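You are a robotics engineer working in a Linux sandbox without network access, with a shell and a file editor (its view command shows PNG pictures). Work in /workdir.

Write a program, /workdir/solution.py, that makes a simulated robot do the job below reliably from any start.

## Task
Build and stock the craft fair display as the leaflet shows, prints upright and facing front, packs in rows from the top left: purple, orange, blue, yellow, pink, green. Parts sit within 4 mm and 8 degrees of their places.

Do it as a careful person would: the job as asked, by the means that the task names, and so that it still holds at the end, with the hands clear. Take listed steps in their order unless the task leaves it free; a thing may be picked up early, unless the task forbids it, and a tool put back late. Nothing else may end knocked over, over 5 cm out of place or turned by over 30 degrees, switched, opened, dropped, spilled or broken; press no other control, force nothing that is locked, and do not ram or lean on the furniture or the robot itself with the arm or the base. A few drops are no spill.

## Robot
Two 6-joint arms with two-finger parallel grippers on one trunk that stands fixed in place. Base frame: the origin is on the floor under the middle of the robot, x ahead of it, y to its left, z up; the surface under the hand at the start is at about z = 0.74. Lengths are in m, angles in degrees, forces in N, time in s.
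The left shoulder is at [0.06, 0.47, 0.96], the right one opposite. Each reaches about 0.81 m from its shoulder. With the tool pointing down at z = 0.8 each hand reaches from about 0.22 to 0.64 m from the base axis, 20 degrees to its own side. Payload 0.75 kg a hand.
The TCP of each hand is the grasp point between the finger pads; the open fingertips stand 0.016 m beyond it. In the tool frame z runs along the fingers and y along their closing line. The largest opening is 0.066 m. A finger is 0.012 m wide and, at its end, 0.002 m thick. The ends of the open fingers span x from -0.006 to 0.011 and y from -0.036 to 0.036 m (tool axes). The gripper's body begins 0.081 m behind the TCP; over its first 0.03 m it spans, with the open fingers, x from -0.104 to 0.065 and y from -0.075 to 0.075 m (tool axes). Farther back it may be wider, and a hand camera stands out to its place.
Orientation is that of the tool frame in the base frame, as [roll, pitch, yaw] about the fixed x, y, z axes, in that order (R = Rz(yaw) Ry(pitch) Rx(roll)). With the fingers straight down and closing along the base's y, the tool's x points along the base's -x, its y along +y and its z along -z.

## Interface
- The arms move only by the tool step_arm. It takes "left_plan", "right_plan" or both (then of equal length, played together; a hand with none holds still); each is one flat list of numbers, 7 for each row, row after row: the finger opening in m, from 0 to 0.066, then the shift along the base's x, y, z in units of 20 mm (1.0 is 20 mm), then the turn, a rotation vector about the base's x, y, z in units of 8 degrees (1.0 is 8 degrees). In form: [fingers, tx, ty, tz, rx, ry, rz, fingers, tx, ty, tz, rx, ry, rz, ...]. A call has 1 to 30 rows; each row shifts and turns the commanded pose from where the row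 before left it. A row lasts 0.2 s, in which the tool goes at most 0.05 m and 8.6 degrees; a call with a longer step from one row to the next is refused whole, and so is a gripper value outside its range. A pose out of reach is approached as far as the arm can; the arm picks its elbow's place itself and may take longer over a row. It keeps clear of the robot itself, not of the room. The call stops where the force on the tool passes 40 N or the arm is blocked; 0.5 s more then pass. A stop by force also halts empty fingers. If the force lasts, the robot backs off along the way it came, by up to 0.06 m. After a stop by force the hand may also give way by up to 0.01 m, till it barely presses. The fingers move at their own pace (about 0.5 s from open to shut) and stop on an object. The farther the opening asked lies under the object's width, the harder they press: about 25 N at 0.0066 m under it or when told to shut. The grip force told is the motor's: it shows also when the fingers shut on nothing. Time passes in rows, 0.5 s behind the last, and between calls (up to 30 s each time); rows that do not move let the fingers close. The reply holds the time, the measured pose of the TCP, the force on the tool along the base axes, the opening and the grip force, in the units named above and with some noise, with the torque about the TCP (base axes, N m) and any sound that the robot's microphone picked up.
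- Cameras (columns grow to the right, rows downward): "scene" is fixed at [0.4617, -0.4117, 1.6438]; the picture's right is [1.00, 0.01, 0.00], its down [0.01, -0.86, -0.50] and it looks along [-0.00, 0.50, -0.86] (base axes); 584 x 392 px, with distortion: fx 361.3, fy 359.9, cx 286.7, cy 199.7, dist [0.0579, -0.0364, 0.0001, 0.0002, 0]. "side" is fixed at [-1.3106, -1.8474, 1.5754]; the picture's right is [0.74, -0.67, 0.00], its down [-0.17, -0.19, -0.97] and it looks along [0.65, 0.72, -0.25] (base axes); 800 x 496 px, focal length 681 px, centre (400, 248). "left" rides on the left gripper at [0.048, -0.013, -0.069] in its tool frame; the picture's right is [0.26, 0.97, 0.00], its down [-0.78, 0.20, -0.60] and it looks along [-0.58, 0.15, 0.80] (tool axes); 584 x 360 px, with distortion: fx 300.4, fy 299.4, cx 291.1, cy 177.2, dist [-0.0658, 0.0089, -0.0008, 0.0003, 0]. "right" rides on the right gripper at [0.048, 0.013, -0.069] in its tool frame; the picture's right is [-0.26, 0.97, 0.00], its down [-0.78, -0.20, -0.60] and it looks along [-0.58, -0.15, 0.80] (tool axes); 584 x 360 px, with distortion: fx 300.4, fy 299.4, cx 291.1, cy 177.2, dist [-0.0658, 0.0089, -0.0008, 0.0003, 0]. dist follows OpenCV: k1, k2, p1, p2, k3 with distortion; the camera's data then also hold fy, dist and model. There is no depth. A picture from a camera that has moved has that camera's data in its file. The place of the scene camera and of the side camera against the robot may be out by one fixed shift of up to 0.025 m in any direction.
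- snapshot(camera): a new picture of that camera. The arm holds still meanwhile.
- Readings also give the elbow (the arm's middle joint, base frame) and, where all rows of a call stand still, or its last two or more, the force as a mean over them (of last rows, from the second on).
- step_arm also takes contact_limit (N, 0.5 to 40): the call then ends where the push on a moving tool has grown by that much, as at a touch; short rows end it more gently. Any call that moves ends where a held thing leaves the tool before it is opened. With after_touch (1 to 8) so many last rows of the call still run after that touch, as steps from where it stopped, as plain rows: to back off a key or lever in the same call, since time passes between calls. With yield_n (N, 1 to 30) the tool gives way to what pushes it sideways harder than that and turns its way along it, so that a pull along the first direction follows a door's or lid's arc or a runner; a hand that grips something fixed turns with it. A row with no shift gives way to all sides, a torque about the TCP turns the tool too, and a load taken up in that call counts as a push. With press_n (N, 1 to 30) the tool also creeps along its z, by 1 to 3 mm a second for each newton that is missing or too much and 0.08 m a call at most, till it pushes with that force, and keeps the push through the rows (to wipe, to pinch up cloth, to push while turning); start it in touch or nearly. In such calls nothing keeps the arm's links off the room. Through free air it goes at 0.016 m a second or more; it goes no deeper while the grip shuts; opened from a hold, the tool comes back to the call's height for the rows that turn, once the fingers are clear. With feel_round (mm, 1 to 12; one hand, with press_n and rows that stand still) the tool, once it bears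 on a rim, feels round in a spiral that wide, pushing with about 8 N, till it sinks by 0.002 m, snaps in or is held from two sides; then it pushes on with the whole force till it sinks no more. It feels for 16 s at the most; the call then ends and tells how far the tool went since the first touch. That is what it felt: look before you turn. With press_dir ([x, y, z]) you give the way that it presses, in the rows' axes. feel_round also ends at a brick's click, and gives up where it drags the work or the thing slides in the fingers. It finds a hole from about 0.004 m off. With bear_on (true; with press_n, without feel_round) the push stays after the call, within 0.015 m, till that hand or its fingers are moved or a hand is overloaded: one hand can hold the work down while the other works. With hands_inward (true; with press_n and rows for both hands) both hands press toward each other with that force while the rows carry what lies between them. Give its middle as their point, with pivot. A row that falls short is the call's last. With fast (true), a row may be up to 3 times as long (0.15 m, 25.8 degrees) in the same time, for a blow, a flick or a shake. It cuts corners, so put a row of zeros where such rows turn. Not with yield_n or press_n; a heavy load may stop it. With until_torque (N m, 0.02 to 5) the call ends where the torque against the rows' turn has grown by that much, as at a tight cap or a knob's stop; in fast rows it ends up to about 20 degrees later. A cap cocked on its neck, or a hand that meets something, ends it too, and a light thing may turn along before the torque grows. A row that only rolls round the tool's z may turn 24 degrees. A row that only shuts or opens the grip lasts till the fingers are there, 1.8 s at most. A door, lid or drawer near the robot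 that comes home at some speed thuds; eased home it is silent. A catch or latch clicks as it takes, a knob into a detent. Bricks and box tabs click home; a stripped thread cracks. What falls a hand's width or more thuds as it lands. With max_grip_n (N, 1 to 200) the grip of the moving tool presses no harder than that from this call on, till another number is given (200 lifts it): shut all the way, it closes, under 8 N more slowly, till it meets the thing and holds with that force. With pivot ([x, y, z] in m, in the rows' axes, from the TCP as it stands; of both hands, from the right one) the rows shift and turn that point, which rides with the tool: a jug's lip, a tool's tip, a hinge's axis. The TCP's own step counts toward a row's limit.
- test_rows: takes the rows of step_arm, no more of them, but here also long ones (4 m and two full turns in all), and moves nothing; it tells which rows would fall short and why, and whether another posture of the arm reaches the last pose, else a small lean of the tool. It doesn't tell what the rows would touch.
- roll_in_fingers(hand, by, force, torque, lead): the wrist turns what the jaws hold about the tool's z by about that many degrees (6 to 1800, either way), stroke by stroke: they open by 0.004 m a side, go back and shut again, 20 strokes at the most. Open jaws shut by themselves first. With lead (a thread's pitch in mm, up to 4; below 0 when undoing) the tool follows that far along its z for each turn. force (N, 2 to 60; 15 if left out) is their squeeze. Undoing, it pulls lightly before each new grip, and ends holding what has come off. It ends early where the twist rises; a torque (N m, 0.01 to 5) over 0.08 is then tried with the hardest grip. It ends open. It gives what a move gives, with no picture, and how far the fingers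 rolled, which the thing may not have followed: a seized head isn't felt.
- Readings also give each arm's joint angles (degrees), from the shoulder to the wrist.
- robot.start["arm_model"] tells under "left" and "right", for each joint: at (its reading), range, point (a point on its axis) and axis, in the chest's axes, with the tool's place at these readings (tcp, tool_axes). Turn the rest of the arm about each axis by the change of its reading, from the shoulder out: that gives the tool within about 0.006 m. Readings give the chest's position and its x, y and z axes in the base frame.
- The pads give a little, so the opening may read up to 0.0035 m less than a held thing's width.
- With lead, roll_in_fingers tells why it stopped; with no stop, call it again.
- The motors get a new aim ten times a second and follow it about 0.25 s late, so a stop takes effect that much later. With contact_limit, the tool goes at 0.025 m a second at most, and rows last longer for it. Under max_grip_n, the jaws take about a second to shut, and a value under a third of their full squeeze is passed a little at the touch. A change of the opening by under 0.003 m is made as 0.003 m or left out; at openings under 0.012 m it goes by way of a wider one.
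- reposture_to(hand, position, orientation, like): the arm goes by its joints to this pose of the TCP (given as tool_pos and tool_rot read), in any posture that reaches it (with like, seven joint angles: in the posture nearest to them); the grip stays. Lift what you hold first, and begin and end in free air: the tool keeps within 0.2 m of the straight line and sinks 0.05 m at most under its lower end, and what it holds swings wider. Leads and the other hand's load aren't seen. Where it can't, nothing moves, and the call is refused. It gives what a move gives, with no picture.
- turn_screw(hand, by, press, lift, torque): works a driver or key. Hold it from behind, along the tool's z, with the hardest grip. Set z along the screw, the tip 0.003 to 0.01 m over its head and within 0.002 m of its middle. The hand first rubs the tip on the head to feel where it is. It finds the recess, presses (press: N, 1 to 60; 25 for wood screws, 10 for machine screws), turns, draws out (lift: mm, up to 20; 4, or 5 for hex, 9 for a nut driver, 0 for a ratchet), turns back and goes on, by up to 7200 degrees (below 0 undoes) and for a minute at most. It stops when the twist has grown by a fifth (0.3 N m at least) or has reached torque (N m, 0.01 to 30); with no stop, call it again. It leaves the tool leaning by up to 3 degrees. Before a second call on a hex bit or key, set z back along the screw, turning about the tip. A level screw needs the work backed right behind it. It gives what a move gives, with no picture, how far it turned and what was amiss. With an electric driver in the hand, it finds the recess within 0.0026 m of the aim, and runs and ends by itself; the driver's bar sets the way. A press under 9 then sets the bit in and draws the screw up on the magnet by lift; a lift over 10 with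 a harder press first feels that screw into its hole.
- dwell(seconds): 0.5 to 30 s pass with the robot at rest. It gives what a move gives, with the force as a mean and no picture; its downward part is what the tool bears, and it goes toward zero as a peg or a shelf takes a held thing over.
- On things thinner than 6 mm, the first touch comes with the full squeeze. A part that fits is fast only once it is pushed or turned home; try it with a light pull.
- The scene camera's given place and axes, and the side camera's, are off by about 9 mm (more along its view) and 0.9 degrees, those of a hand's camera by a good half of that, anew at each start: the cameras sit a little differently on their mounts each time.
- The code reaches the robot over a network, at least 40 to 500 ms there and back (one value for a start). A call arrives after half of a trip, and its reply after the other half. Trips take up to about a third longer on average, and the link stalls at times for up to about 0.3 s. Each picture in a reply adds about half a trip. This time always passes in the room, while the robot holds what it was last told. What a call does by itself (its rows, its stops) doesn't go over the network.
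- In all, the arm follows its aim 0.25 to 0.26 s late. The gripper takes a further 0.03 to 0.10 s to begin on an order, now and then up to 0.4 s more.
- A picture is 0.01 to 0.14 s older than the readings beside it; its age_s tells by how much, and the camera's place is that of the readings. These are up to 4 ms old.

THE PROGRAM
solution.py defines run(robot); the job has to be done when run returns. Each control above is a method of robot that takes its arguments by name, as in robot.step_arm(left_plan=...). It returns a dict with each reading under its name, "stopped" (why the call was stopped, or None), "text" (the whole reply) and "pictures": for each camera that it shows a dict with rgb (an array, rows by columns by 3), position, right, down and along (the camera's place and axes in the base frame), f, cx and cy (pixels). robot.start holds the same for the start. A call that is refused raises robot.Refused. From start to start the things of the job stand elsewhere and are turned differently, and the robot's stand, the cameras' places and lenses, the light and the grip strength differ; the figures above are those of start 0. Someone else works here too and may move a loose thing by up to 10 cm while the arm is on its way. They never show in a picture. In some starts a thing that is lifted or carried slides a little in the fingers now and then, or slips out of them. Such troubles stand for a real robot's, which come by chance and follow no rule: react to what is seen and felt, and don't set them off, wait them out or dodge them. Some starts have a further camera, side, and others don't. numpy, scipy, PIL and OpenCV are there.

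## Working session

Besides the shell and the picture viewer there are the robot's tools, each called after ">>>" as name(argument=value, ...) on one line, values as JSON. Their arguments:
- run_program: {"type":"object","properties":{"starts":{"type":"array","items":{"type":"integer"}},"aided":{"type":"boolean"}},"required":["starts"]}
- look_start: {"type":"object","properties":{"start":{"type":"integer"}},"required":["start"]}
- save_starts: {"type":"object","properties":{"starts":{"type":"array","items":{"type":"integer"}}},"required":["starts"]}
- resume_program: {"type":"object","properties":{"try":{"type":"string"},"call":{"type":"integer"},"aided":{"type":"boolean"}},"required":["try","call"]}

Start 0 reads:
clock: 0.0
left_tool_pos: [0.3762, 0.1807, 0.996]
left_tool_rot: [179.4, -0.6, 179.8]
left_ft_force: [0.0, 0.2, -0.2]
left_moment: [0.03, 0.07, -0.02]
left_width: 0.0661
left_grasp_force: 0.0
left_joint angles: [42.5, 14.8, 0.0, 82.7, 0.0, 83.4, 42.2]
left_elbow: [0.1589, 0.379, 1.235]
right_tool_pos: [0.3328, -0.1159, 1.0177]
right_tool_rot: [-179.3, -0.5, -179.8]
right_ft_force: [0.7, 0.1, 0.1]
right_moment: [-0.04, -0.01, -0.01]
right_width: 0.0661
right_grasp_force: 0.2
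right_joint angles: [52.4, 18.1, 0.0, 73.6, 0.0, 89.1, 52.1]
right_elbow: [0.152, -0.351, 1.2269]
chest position: [-0.0001, -0.0002, 0.9599]
chest axes: [[1.0, 0.0, 0.0], [0.0, 1.0, 0.0], [0.0, 0.0, 1.0]]
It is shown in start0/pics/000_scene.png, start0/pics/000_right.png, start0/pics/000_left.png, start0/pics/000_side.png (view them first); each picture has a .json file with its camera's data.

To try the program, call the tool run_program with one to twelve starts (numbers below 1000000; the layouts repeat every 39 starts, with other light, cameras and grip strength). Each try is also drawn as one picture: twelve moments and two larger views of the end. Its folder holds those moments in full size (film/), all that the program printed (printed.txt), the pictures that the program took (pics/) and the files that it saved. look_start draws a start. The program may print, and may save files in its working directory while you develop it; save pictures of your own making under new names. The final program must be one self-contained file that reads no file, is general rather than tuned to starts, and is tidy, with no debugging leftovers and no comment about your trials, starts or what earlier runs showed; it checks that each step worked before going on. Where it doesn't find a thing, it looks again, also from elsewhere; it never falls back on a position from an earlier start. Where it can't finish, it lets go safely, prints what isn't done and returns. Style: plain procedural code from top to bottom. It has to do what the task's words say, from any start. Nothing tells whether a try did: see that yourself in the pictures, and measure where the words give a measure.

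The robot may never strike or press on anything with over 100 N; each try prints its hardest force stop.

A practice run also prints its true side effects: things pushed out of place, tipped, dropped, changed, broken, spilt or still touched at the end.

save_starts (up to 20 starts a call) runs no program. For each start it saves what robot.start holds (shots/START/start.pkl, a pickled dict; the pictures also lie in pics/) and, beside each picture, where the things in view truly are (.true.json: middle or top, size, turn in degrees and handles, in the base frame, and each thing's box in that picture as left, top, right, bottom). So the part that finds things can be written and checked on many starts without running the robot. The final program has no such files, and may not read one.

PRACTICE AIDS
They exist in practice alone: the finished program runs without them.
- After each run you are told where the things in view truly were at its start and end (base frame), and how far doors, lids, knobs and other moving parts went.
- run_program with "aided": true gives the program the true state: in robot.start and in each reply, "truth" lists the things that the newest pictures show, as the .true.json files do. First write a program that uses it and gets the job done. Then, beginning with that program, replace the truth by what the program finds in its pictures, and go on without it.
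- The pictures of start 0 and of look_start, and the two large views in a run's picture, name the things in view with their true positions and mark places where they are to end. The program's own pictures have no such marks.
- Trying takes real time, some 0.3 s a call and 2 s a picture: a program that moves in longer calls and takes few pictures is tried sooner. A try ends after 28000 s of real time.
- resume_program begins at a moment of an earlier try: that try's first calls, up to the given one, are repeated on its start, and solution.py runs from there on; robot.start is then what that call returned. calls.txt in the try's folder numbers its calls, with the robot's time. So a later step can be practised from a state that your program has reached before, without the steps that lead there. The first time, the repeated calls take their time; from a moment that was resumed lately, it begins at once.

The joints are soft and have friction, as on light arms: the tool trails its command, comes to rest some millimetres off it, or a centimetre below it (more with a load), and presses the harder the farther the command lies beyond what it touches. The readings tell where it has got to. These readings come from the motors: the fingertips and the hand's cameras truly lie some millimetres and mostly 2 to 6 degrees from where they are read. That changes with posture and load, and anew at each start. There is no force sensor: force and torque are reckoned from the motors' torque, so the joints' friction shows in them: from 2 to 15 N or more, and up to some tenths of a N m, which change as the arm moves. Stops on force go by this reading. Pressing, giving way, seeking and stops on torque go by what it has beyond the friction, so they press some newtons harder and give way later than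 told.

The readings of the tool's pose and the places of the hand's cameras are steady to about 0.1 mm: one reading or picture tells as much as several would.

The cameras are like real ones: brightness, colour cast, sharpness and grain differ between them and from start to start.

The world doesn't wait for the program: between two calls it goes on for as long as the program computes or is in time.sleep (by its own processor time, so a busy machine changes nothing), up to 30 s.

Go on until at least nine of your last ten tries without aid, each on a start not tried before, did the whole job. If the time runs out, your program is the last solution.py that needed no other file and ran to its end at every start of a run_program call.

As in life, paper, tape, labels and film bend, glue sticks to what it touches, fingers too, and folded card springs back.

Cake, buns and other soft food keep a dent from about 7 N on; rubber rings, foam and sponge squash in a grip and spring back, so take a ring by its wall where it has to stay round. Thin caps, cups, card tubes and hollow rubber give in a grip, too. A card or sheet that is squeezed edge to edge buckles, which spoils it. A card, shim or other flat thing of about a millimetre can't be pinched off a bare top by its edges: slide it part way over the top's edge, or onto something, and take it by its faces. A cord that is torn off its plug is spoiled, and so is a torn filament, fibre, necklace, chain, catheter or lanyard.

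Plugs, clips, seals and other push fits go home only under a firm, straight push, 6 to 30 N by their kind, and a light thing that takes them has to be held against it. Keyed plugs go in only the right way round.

```bash
cd /workdir; ls -laR . | head -50; for f in start0/pics/*.json; do echo $f; cat $f; echo; done; nproc; free -g; python3 -V; pip list 2>/dev/null
```

```text
.:
total 16
drwxr-xr-x  4 agent agent 4096 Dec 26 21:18 .
drwxr-xr-x 22 root  root  4096 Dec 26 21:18 ..
drwxr-xr-x  2 agent agent 4096 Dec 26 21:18 pics
drwxr-xr-x  3 agent agent 4096 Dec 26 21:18 start0

./pics:
total 8
drwxr-xr-x 2 agent agent 4096 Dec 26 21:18 .
drwxr-xr-x 4 agent agent 4096 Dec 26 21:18 ..

./start0:
total 12
drwxr-xr-x 3 agent agent 4096 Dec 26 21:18 .
drwxr-xr-x 4 agent agent 4096 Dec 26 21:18 ..
drwxr-xr-x 2 agent agent 4096 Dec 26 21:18 pics

./start0/pics:
total 1556
drwxr-xr-x 2 agent agent   4096 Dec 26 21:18 .
drwxr-xr-x 3 agent agent   4096 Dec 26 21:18 ..
-rw-r--r-- 1 agent agent    275 Jan  1  1970 000_left.json
-rw-r--r-- 1 agent agent 317456 Jan  1  1970 000_left.png
-rw-r--r-- 1 agent agent    279 Jan  1  1970 000_right.json
-rw-r--r-- 1 agent agent 295269 Jan  1  1970 000_right.png
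-rw-r--r-- 1 agent agent    273 Jan  1  1970 000_scene.json
-rw-r--r-- 1 agent agent 351253 Jan  1  1970 000_scene.png
-rw-r--r-- 1 agent agent    200 Jan  1  1970 000_side.json
-rw-r--r-- 1 agent agent 594778 Jan  1  1970 000_side.png
start0/pics/000_left.json
{"position": [0.329, 0.1673, 1.0658], "right": [-0.2512, 0.9678, 0.0132], "down": [0.783, 0.1952, 0.5905], "along": [0.5689, 0.1588, -0.8069], "f": 300.4, "cx": 291.1, "cy": 177.2, "fy": 299.4, "dist": [-0.0658, 0.0089, -0.0008, 0.0003, 0], "model": "radial", "age_s": 0.024}
start0/pics/000_right.json
{"position": [0.2851, -0.1023, 1.0875], "right": [0.2528, 0.9675, -0.0141], "down": [0.7824, -0.1958, 0.5911], "along": [0.5691, -0.1605, -0.8064], "f": 300.4, "cx": 291.1, "cy": 177.2, "fy": 299.4, "dist": [-0.0658, 0.0089, -0.0008, 0.0003, 0], "model": "radial", "age_s": 0.04}
start0/pics/000_scene.json
{"position": [0.4617, -0.4117, 1.6438], "right": [1.0, 0.0092, 0.0], "down": [0.0079, -0.8636, -0.5042], "along": [-0.0046, 0.5042, -0.8636], "f": 361.3, "cx": 286.7, "cy": 199.7, "fy": 359.9, "dist": [0.0579, -0.0364, 0.0001, 0.0002, 0], "model": "radial", "age_s": 0.042}
start0/pics/000_side.json
{"position": [-1.3106, -1.8474, 1.5754], "right": [0.7449, -0.6672, 0.0], "down": [-0.1689, -0.1885, -0.9674], "along": [0.6454, 0.7207, -0.2531], "f": 681.4, "cx": 400.0, "cy": 248.0, "age_s": 0.073}
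2
               total        used        free      shared  buff/cache   available
Mem:               3           0           3           0           0           3
Swap:              0           0           0
Python 3.13.15
```

View /workdir/start0/pics/000_scene.png

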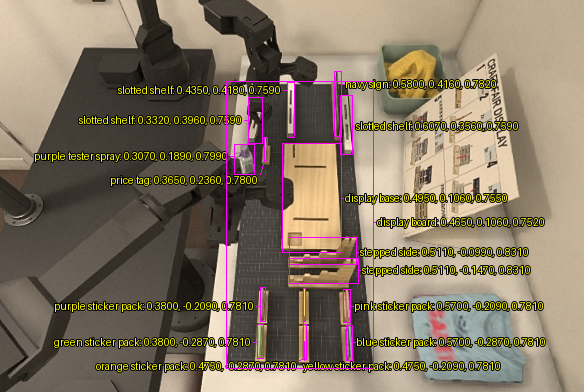

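View /workdir/start0/pics/000_right.png

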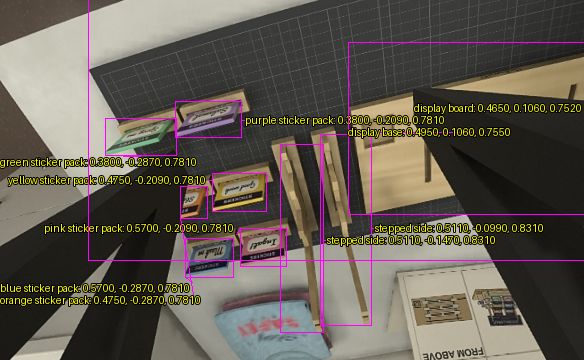

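View /workdir/start0/pics/000_left.png

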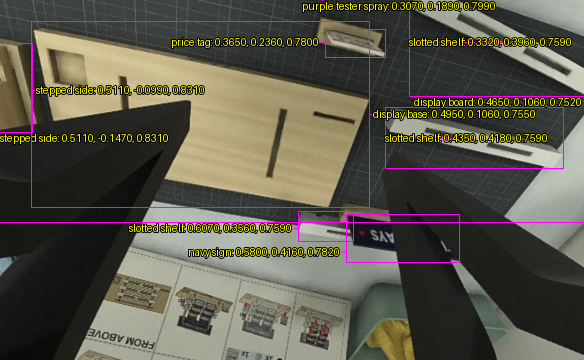

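View /workdir/start0/pics/000_side.png

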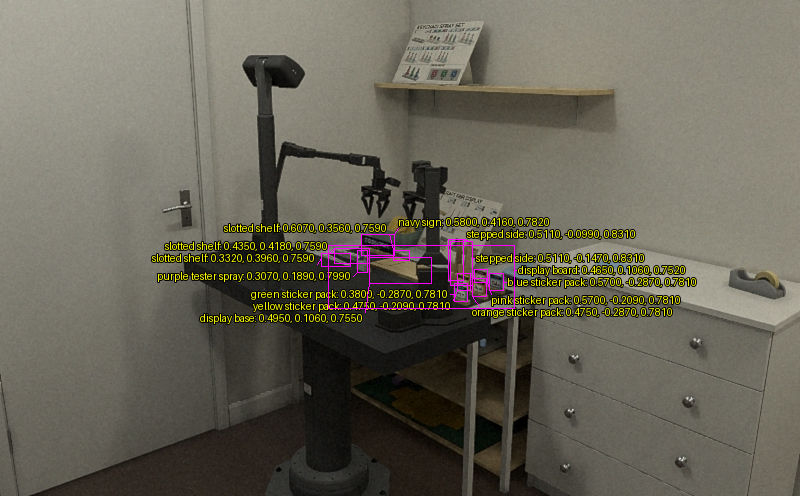

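>>> save_starts(starts=[0,1,2,3,4,5,6,7,8,9,10,11,12,13,14,15,16,17,18,19])

```text
shots/0: start.pkl, pics/000_scene.true.json, pics/000_right.true.json, pics/000_left.true.json, pics/000_side.true.json
shots/1: start.pkl, pics/000_scene.true.json, pics/000_right.true.json, pics/000_left.true.json, pics/000_side.true.json
shots/2: start.pkl, pics/000_scene.true.json, pics/000_right.true.json, pics/000_left.true.json, pics/000_side.true.json
shots/3: start.pkl, pics/000_scene.true.json, pics/000_right.true.json, pics/000_left.true.json, pics/000_side.true.json
shots/4: start.pkl, pics/000_scene.true.json, pics/000_right.true.json, pics/000_left.true.json, pics/000_side.true.json
shots/5: start.pkl, pics/000_scene.true.json, pics/000_right.true.json, pics/000_left.true.json, pics/000_side.true.json
shots/6: start.pkl, pics/000_scene.true.json, pics/000_right.true.json, pics/000_left.true.json, pics/000_side.true.json
shots/7: start.pkl, pics/000_scene.true.json, pics/000_right.true.json, pics/000_left.true.json, pics/000_side.true.json
shots/8: start.pkl, pics/000_scene.true.json, pics/000_right.true.json, pics/000_left.true.json, pics/000_side.true.json
shots/9: start.pkl, pics/000_scene.true.json, pics/000_right.true.json, pics/000_left.true.json, pics/000_side.true.json
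shots/10: start.pkl, pics/000_scene.true.json, pics/000_right.true.json, pics/000_left.true.json, pics/000_side.true.json
shots/11: start.pkl, pics/000_scene.true.json, pics/000_right.true.json, pics/000_left.true.json, pics/000_side.true.json
shots/12: start.pkl, pics/000_scene.true.json, pics/000_right.true.json, pics/000_left.true.json, pics/000_side.true.json
shots/13: start.pkl, pics/000_scene.true.json, pics/000_right.true.json, pics/000_left.true.json, pics/000_side.true.json
shots/14: start.pkl, pics/000_scene.true.json, pics/000_right.true.json, pics/000_left.true.json, pics/000_side.true.json
shots/15: start.pkl, pics/000_scene.true.json, pics/000_right.true.json, pics/000_left.true.json, pics/000_side.true.json
shots/16: start.pkl, pics/000_scene.true.json, pics/000_right.true.json, pics/000_left.true.json, pics/000_side.true.json
shots/17: start.pkl, pics/000_scene.true.json, pics/000_right.true.json, pics/000_left.true.json, pics/000_side.true.json
shots/18: start.pkl, pics/000_scene.true.json, pics/000_right.true.json, pics/000_left.true.json, pics/000_side.true.json
shots/19: start.pkl, pics/000_scene.true.json, pics/000_right.true.json, pics/000_left.true.json, pics/000_side.true.json
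```

>>> look_start(start=1)

```text
clock: 0.0
left_tool_pos: [0.3315, 0.1213, 1.0242]
left_tool_rot: [179.2, -0.6, 179.9]
left_ft_force: [-0.4, -0.7, -0.2]
left_moment: [0.02, -0.02, -0.04]
left_width: 0.066
left_grasp_force: 0.1
left_joint angles: [52.1, 17.1, 0.0, 73.9, 0.0, 90.0, 51.9]
left_elbow: [0.1491, 0.355, 1.2289]
right_tool_pos: [0.3706, -0.1916, 0.9973]
right_tool_rot: [-179.3, -0.7, -179.8]
right_ft_force: [-0.1, -0.4, 0.4]
right_moment: [0.01, -0.03, -0.02]
right_width: 0.066
right_grasp_force: 0.0
right_joint angles: [41.9, 12.6, 0.0, 85.6, 0.0, 82.8, 41.7]
right_elbow: [0.1521, -0.387, 1.24]
chest position: [0.0001, 0.0002, 0.9601]
chest axes: [[1.0, 0.0, 0.0], [0.0, 1.0, 0.0], [0.0, 0.0, 1.0]]
pictures: runs/002_start1/pics/000_scene.png, runs/002_start1/pics/000_right.png, runs/002_start1/pics/000_left.png, runs/002_start1/pics/000_side.png
```

```bash
cd /workdir; ls shots/0 shots/0/pics; cat shots/0/pics/000_scene.true.json; echo; python3 -c "
import pickle
d=pickle.load(open('shots/0/start.pkl','rb'))
for k,v in d.items():
    if k=='pictures':
        for c,p in v.items(): print(c,{a:(b if a!='rgb' else b.shape) for a,b in p.items()})
    else: print(k,':',v)
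"; python3 -c "
import numpy, scipy, cv2, PIL
print(numpy.__version__, scipy.__version__, cv2.__version__, PIL.__version__)
import importlib
for m in ['matplotlib','torch','sklearn','skimage','numba','mujoco']:
    try: importlib.import_module(m); print(m,'yes')
    except Exception as e: print(m,'no')
"; which gcc g++ cc
```

```text
shots/0:
pics
start.pkl

shots/0/pics:
000_left.json
000_left.png
000_left.true.json
000_right.json
000_right.png
000_right.true.json
000_scene.json
000_scene.png
000_scene.true.json
000_side.json
000_side.png
000_side.true.json
{"time_s": 0.0, "things": [{"name": "stepped side", "centre": [0.511, -0.099, 0.831], "size": [0.006, 0.141, 0.161], "yaw": -90.0, "tilt": 0, "foot_top_z": [0.751, 0.912], "box": [289, 237, 356, 264]}, {"name": "stepped side", "centre": [0.511, -0.147, 0.831], "size": [0.006, 0.141, 0.161], "yaw": -90.0, "tilt": 0, "foot_top_z": [0.751, 0.912], "box": [289, 258, 358, 283]}, {"name": "slotted shelf", "centre": [0.332, 0.396, 0.759], "size": [0.22, 0.02, 0.022], "yaw": -97.0, "tilt": 0, "foot_top_z": [0.748, 0.77], "box": [248, 97, 262, 143]}, {"name": "slotted shelf", "centre": [0.435, 0.418, 0.759], "size": [0.22, 0.02, 0.022], "yaw": -90.0, "tilt": 0, "foot_top_z": [0.748, 0.77], "box": [287, 82, 294, 137]}, {"name": "slotted shelf", "centre": [0.607, 0.356, 0.759], "size": [0.22, 0.02, 0.022], "yaw": 90.0, "tilt": 0, "foot_top_z": [0.748, 0.77], "box": [340, 95, 352, 154]}, {"name": "navy sign", "centre": [0.58, 0.416, 0.782], "size": [0.22, 0.004, 0.064], "yaw": -90.0, "tilt": 0, "foot_top_z": [0.75, 0.814], "box": [334, 71, 341, 136]}, {"name": "pink sticker pack", "centre": [0.57, -0.209, 0.781], "size": [0.06, 0.004, 0.062], "yaw": -90.0, "tilt": 0, "foot_top_z": [0.75, 0.812], "box": [343, 289, 350, 322]}, {"name":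 "green sticker pack", "centre": [0.38, -0.287, 0.781], "size": [0.06, 0.004, 0.062], "yaw": -90.0, "tilt": 0, "foot_top_z": [0.75, 0.812], "box": [257, 324, 263, 358]}, {"name": "blue sticker pack", "centre": [0.57, -0.287, 0.781], "size": [0.06, 0.004, 0.062], "yaw": -90.0, "tilt": 0, "foot_top_z": [0.75, 0.812], "box": [346, 325, 352, 360]}, {"name": "yellow sticker pack", "centre": [0.475, -0.209, 0.781], "size": [0.06, 0.004, 0.062], "yaw": -90.0, "tilt": 0, "foot_top_z": [0.75, 0.812], "box": [303, 288, 305, 321]}, {"name": "purple sticker pack", "centre": [0.38, -0.209, 0.781], "size": [0.06, 0.004, 0.062], "yaw": -90.0, "tilt": 0, "foot_top_z": [0.75, 0.812], "box": [260, 287, 265, 321]}, {"name": "orange sticker pack", "centre": [0.475, -0.287, 0.781], "size": [0.06, 0.004, 0.062], "yaw": -90.0, "tilt": 0, "foot_top_z": [0.75, 0.812], "box": [303, 324, 306, 359]}, {"name": "price tag", "centre": [0.365, 0.236, 0.78], "size": [0.045, 0.003, 0.06], "yaw": -90.0, "tilt": 0, "foot_top_z": [0.75, 0.81], "box": [264, 137, 267, 160]}, {"name": "purple tester spray", "centre": [0.307, 0.189, 0.799], "size": [0.049, 0.034, 0.102], "yaw": -157.0, "tilt": 0, "foot_top_z": [0.748, 0.85], "box": [234, 144, 254, 174]}, {"name": "display base", "centre": [0.495, 0.106, 0.755], "size": [0.34, 0.152, 0.014], "yaw": -90.0, "tilt": 0, "foot_top_z": [0.748, 0.762], "box": [282, 143, 341, 252]}, {"name": "display board", "centre": [0.465, 0.106, 0.752], "size": [0.87, 0.32, 0.024], "yaw": -90.0, "tilt": 0, "foot_top_z": [0.74, 0.764], "box": [226, 81, 373, 368]}]}
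stopped : None
text : clock: 0.0
left_tool_pos: [0.3762, 0.1807, 0.996]
left_tool_rot: [179.4, -0.6, 179.8]
left_ft_force: [0.0, 0.2, -0.2]
left_moment: [0.03, 0.07, -0.02]
left_width: 0.0661
left_grasp_force: 0.0
left_joint angles: [42.5, 14.8, 0.0, 82.7, 0.0, 83.4, 42.2]
left_elbow: [0.1589, 0.379, 1.235]
right_tool_pos: [0.3328, -0.1159, 1.0177]
right_tool_rot: [-179.3, -0.5, -179.8]
right_ft_force: [0.7, 0.1, 0.1]
right_moment: [-0.04, -0.01, -0.01]
right_width: 0.0661
right_grasp_force: 0.2
right_joint angles: [52.4, 18.1, 0.0, 73.6, 0.0, 89.1, 52.1]
right_elbow: [0.152, -0.351, 1.2269]
chest position: [-0.0001, -0.0002, 0.9599]
chest axes: [[1.0, 0.0, 0.0], [0.0, 1.0, 0.0], [0.0, 0.0, 1.0]]
clock : 0.0
left_tool_pos : [0.3762, 0.1807, 0.996]
left_tool_rot : [179.4, -0.6, 179.8]
left_ft_force : [0.0, 0.2, -0.2]
left_moment : [0.03, 0.07, -0.02]
left_width : 0.0661
left_grasp_force : 0.0
left_joint angles : [42.5, 14.8, 0.0, 82.7, 0.0, 83.4, 42.2]
left_elbow : [0.1589, 0.379, 1.235]
right_tool_pos : [0.3328, -0.1159, 1.0177]
right_tool_rot : [-179.3, -0.5, -179.8]
right_ft_force : [0.7, 0.1, 0.1]
right_moment : [-0.04, -0.01, -0.01]
right_width : 0.0661
right_grasp_force : 0.2
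right_joint angles : [52.4, 18.1, 0.0, 73.6, 0.0, 89.1, 52.1]
right_elbow : [0.152, -0.351, 1.2269]
chest position : [-0.0001, -0.0002, 0.9599]
chest axes : [[1.0, 0.0, 0.0], [0.0, 1.0, 0.0], [0.0, 0.0, 1.0]]
scene {'position': array([ 0.4617, -0.4117,  1.6438]), 'right': array([1.    , 0.0092, 0.    ]), 'down': array([ 0.0079, -0.8636, -0.5042]), 'along': array([-0.0046,  0.5042, -0.8636]), 'f': 361.3, 'cx': 286.7, 'cy': 199.7, 'fy': 359.9, 'dist': array([ 0.0579, -0.0364,  0.0001,  0.0002,  0.    ]), 'model': 'radial', 'age_s': 0.042, 'rgb': (392, 584, 3)}
right {'position': array([ 0.2851, -0.1023,  1.0875]), 'right': array([ 0.2528,  0.9675, -0.0141]), 'down': array([ 0.7824, -0.1958,  0.5911]), 'along': array([ 0.5691, -0.1605, -0.8064]), 'f': 300.4, 'cx': 291.1, 'cy': 177.2, 'fy': 299.4, 'dist': array([-0.0658,  0.0089, -0.0008,  0.0003,  0.    ]), 'model': 'radial', 'age_s': 0.04, 'rgb': (360, 584, 3)}
left {'position': array([0.329 , 0.1673, 1.0658]), 'right': array([-0.2512,  0.9678,  0.0132]), 'down': array([0.783 , 0.1952, 0.5905]), 'along': array([ 0.5689,  0.1588, -0.8069]), 'f': 300.4, 'cx': 291.1, 'cy': 177.2, 'fy': 299.4, 'dist': array([-0.0658,  0.0089, -0.0008,  0.0003,  0.    ]), 'model': 'radial', 'age_s': 0.024, 'rgb': (360, 584, 3)}
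side {'position': array([-1.3106, -1.8474,  1.5754]), 'right': array([ 0.7449, -0.6672,  0.    ]), 'down': array([-0.1689, -0.1885, -0.9674]), 'along': array([ 0.6454,  0.7207, -0.2531]), 'f': 681.4, 'cx': 400.0, 'cy': 248.0, 'age_s': 0.073, 'rgb': (496, 800, 3)}
arm_model : {'left': {'at': [42.48, 14.77, 0.0, 82.75, -0.04, 83.35, 42.2], 'range': [[-175.0, 175.0], [-104.0, 70.0], [0.0, 0.0], [2.0, 178.0], [-175.0, 175.0], [-105.0, 126.0], [-175.0, 175.0]], 'point': [[0.06, 0.47, -0.048], [0.06, 0.47, 0.0], [0.06, 0.47, 0.0], [0.1589, 0.3794, 0.2749], [0.3051, 0.2455, 0.2487], [0.3782, 0.1786, 0.2357], [0.3771, 0.1797, 0.1309]], 'axis': [[0.0, 0.0, -1.0], [0.6754, 0.7375, 0.0], [0.0, 0.0, 0.0], [0.6754, 0.7375, 0.0], [-0.7311, 0.6696, 0.1308], [0.6754, 0.7374, 0.0008], [0.0107, -0.0108, 0.9999]], 'slides': [False, False, False, False, False, False, False], 'tcp': [0.3762, 0.1807, 0.0359], 'tool_axes': [[-0.9999, 0.0042, 0.0099], [0.0043, 0.9999, 0.0107], [-0.0099, 0.0108, -0.9999]]}, 'right': {'at': [52.38, 18.14, 0.0, 73.62, 0.02, 89.14, 52.09], 'range': [[-175.0, 175.0], [-104.0, 70.0], [0.0, 0.0], [2.0, 178.0], [-175.0, 175.0], [-105.0, 126.0], [-175.0, 175.0]], 'point': [[0.06, -0.47, -0.0481], [0.06, -0.47, 0.0], [0.06, -0.47, 0.0], [0.1516, -0.3512, 0.2665], [0.2736, -0.1929, 0.2604], [0.3346, -0.1137, 0.2573], [0.3336, -0.115, 0.1526]], 'axis': [[0.0, 0.0, 1.0], [-0.792, 0.6105, 0.0], [0.0, 0.0, 0.0], [-0.792, 0.6105, 0.0], [0.6102, 0.7917, -0.0307], [-0.792, 0.6105, 0.0003], [-0.0098, -0.0122, -0.9999]], 'slides': [False, False, False, False, False, False, False], 'tcp': [0.3328, -0.1161, 0.0576], 'tool_axes': [[-1.0, -0.0041, 0.009], [-0.0043, 0.9999, -0.0122], [-0.009, -0.0122, -0.9999]]}}
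2.3.5 1.16.1 4.12.0 12.3.0
matplotlib no
torch no
sklearn no
skimage no
numba no
mujoco yeswhich: no gcc in (/usr/local/sbin:/usr/local/bin:/usr/sbin:/usr/bin:/sbin:/bin)
which: no g++ in (/usr/local/sbin:/usr/local/bin:/usr/sbin:/usr/bin:/sbin:/bin)
which: no cc in (/usr/local/sbin:/usr/local/bin:/usr/sbin:/usr/bin:/sbin:/bin)
```

View /workdir/shots/0/pics/000_scene.png

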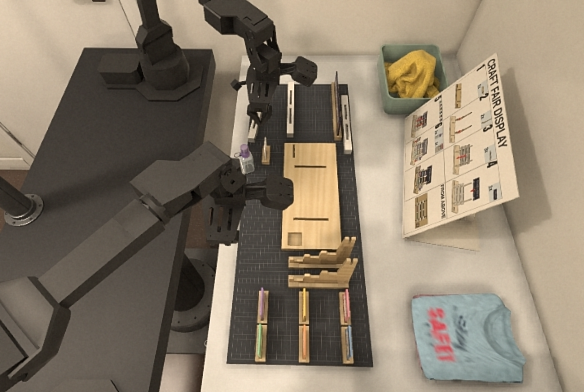

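View /workdir/runs/002_start1/pics/000_scene.png

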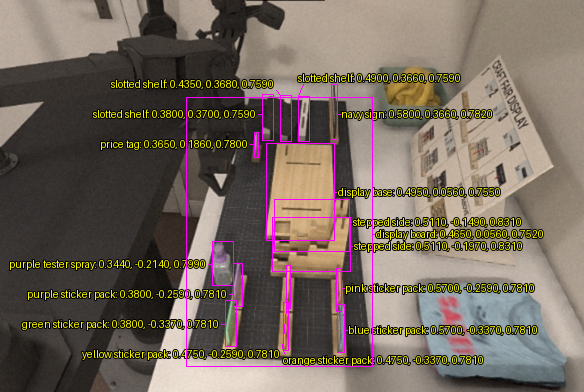

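>>> save_starts(starts=[20,21,22,23,24,25,26,27,28,29,30,31,32,33,34,35,36,37,38])

```text
shots/20: start.pkl, pics/000_scene.true.json, pics/000_right.true.json, pics/000_left.true.json, pics/000_side.true.json
shots/21: start.pkl, pics/000_scene.true.json, pics/000_right.true.json, pics/000_left.true.json, pics/000_side.true.json
shots/22: start.pkl, pics/000_scene.true.json, pics/000_right.true.json, pics/000_left.true.json, pics/000_side.true.json
shots/23: start.pkl, pics/000_scene.true.json, pics/000_right.true.json, pics/000_left.true.json, pics/000_side.true.json
shots/24: start.pkl, pics/000_scene.true.json, pics/000_right.true.json, pics/000_left.true.json, pics/000_side.true.json
shots/25: start.pkl, pics/000_scene.true.json, pics/000_right.true.json, pics/000_left.true.json, pics/000_side.true.json
shots/26: start.pkl, pics/000_scene.true.json, pics/000_right.true.json, pics/000_left.true.json, pics/000_side.true.json
shots/27: start.pkl, pics/000_scene.true.json, pics/000_right.true.json, pics/000_left.true.json, pics/000_side.true.json
shots/28: start.pkl, pics/000_scene.true.json, pics/000_right.true.json, pics/000_left.true.json, pics/000_side.true.json
shots/29: start.pkl, pics/000_scene.true.json, pics/000_right.true.json, pics/000_left.true.json, pics/000_side.true.json
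shots/30: start.pkl, pics/000_scene.true.json, pics/000_right.true.json, pics/000_left.true.json, pics/000_side.true.json
shots/31: start.pkl, pics/000_scene.true.json, pics/000_right.true.json, pics/000_left.true.json, pics/000_side.true.json
shots/32: start.pkl, pics/000_scene.true.json, pics/000_right.true.json, pics/000_left.true.json, pics/000_side.true.json
shots/33: start.pkl, pics/000_scene.true.json, pics/000_right.true.json, pics/000_left.true.json, pics/000_side.true.json
shots/34: start.pkl, pics/000_scene.true.json, pics/000_right.true.json, pics/000_left.true.json, pics/000_side.true.json
shots/35: start.pkl, pics/000_scene.true.json, pics/000_right.true.json, pics/000_left.true.json, pics/000_side.true.json
shots/36: start.pkl, pics/000_scene.true.json, pics/000_right.true.json, pics/000_left.true.json, pics/000_side.true.json
shots/37: start.pkl, pics/000_scene.true.json, pics/000_right.true.json, pics/000_left.true.json, pics/000_side.true.json
shots/38: start.pkl, pics/000_scene.true.json, pics/000_right.true.json, pics/000_left.true.json, pics/000_side.true.json
```

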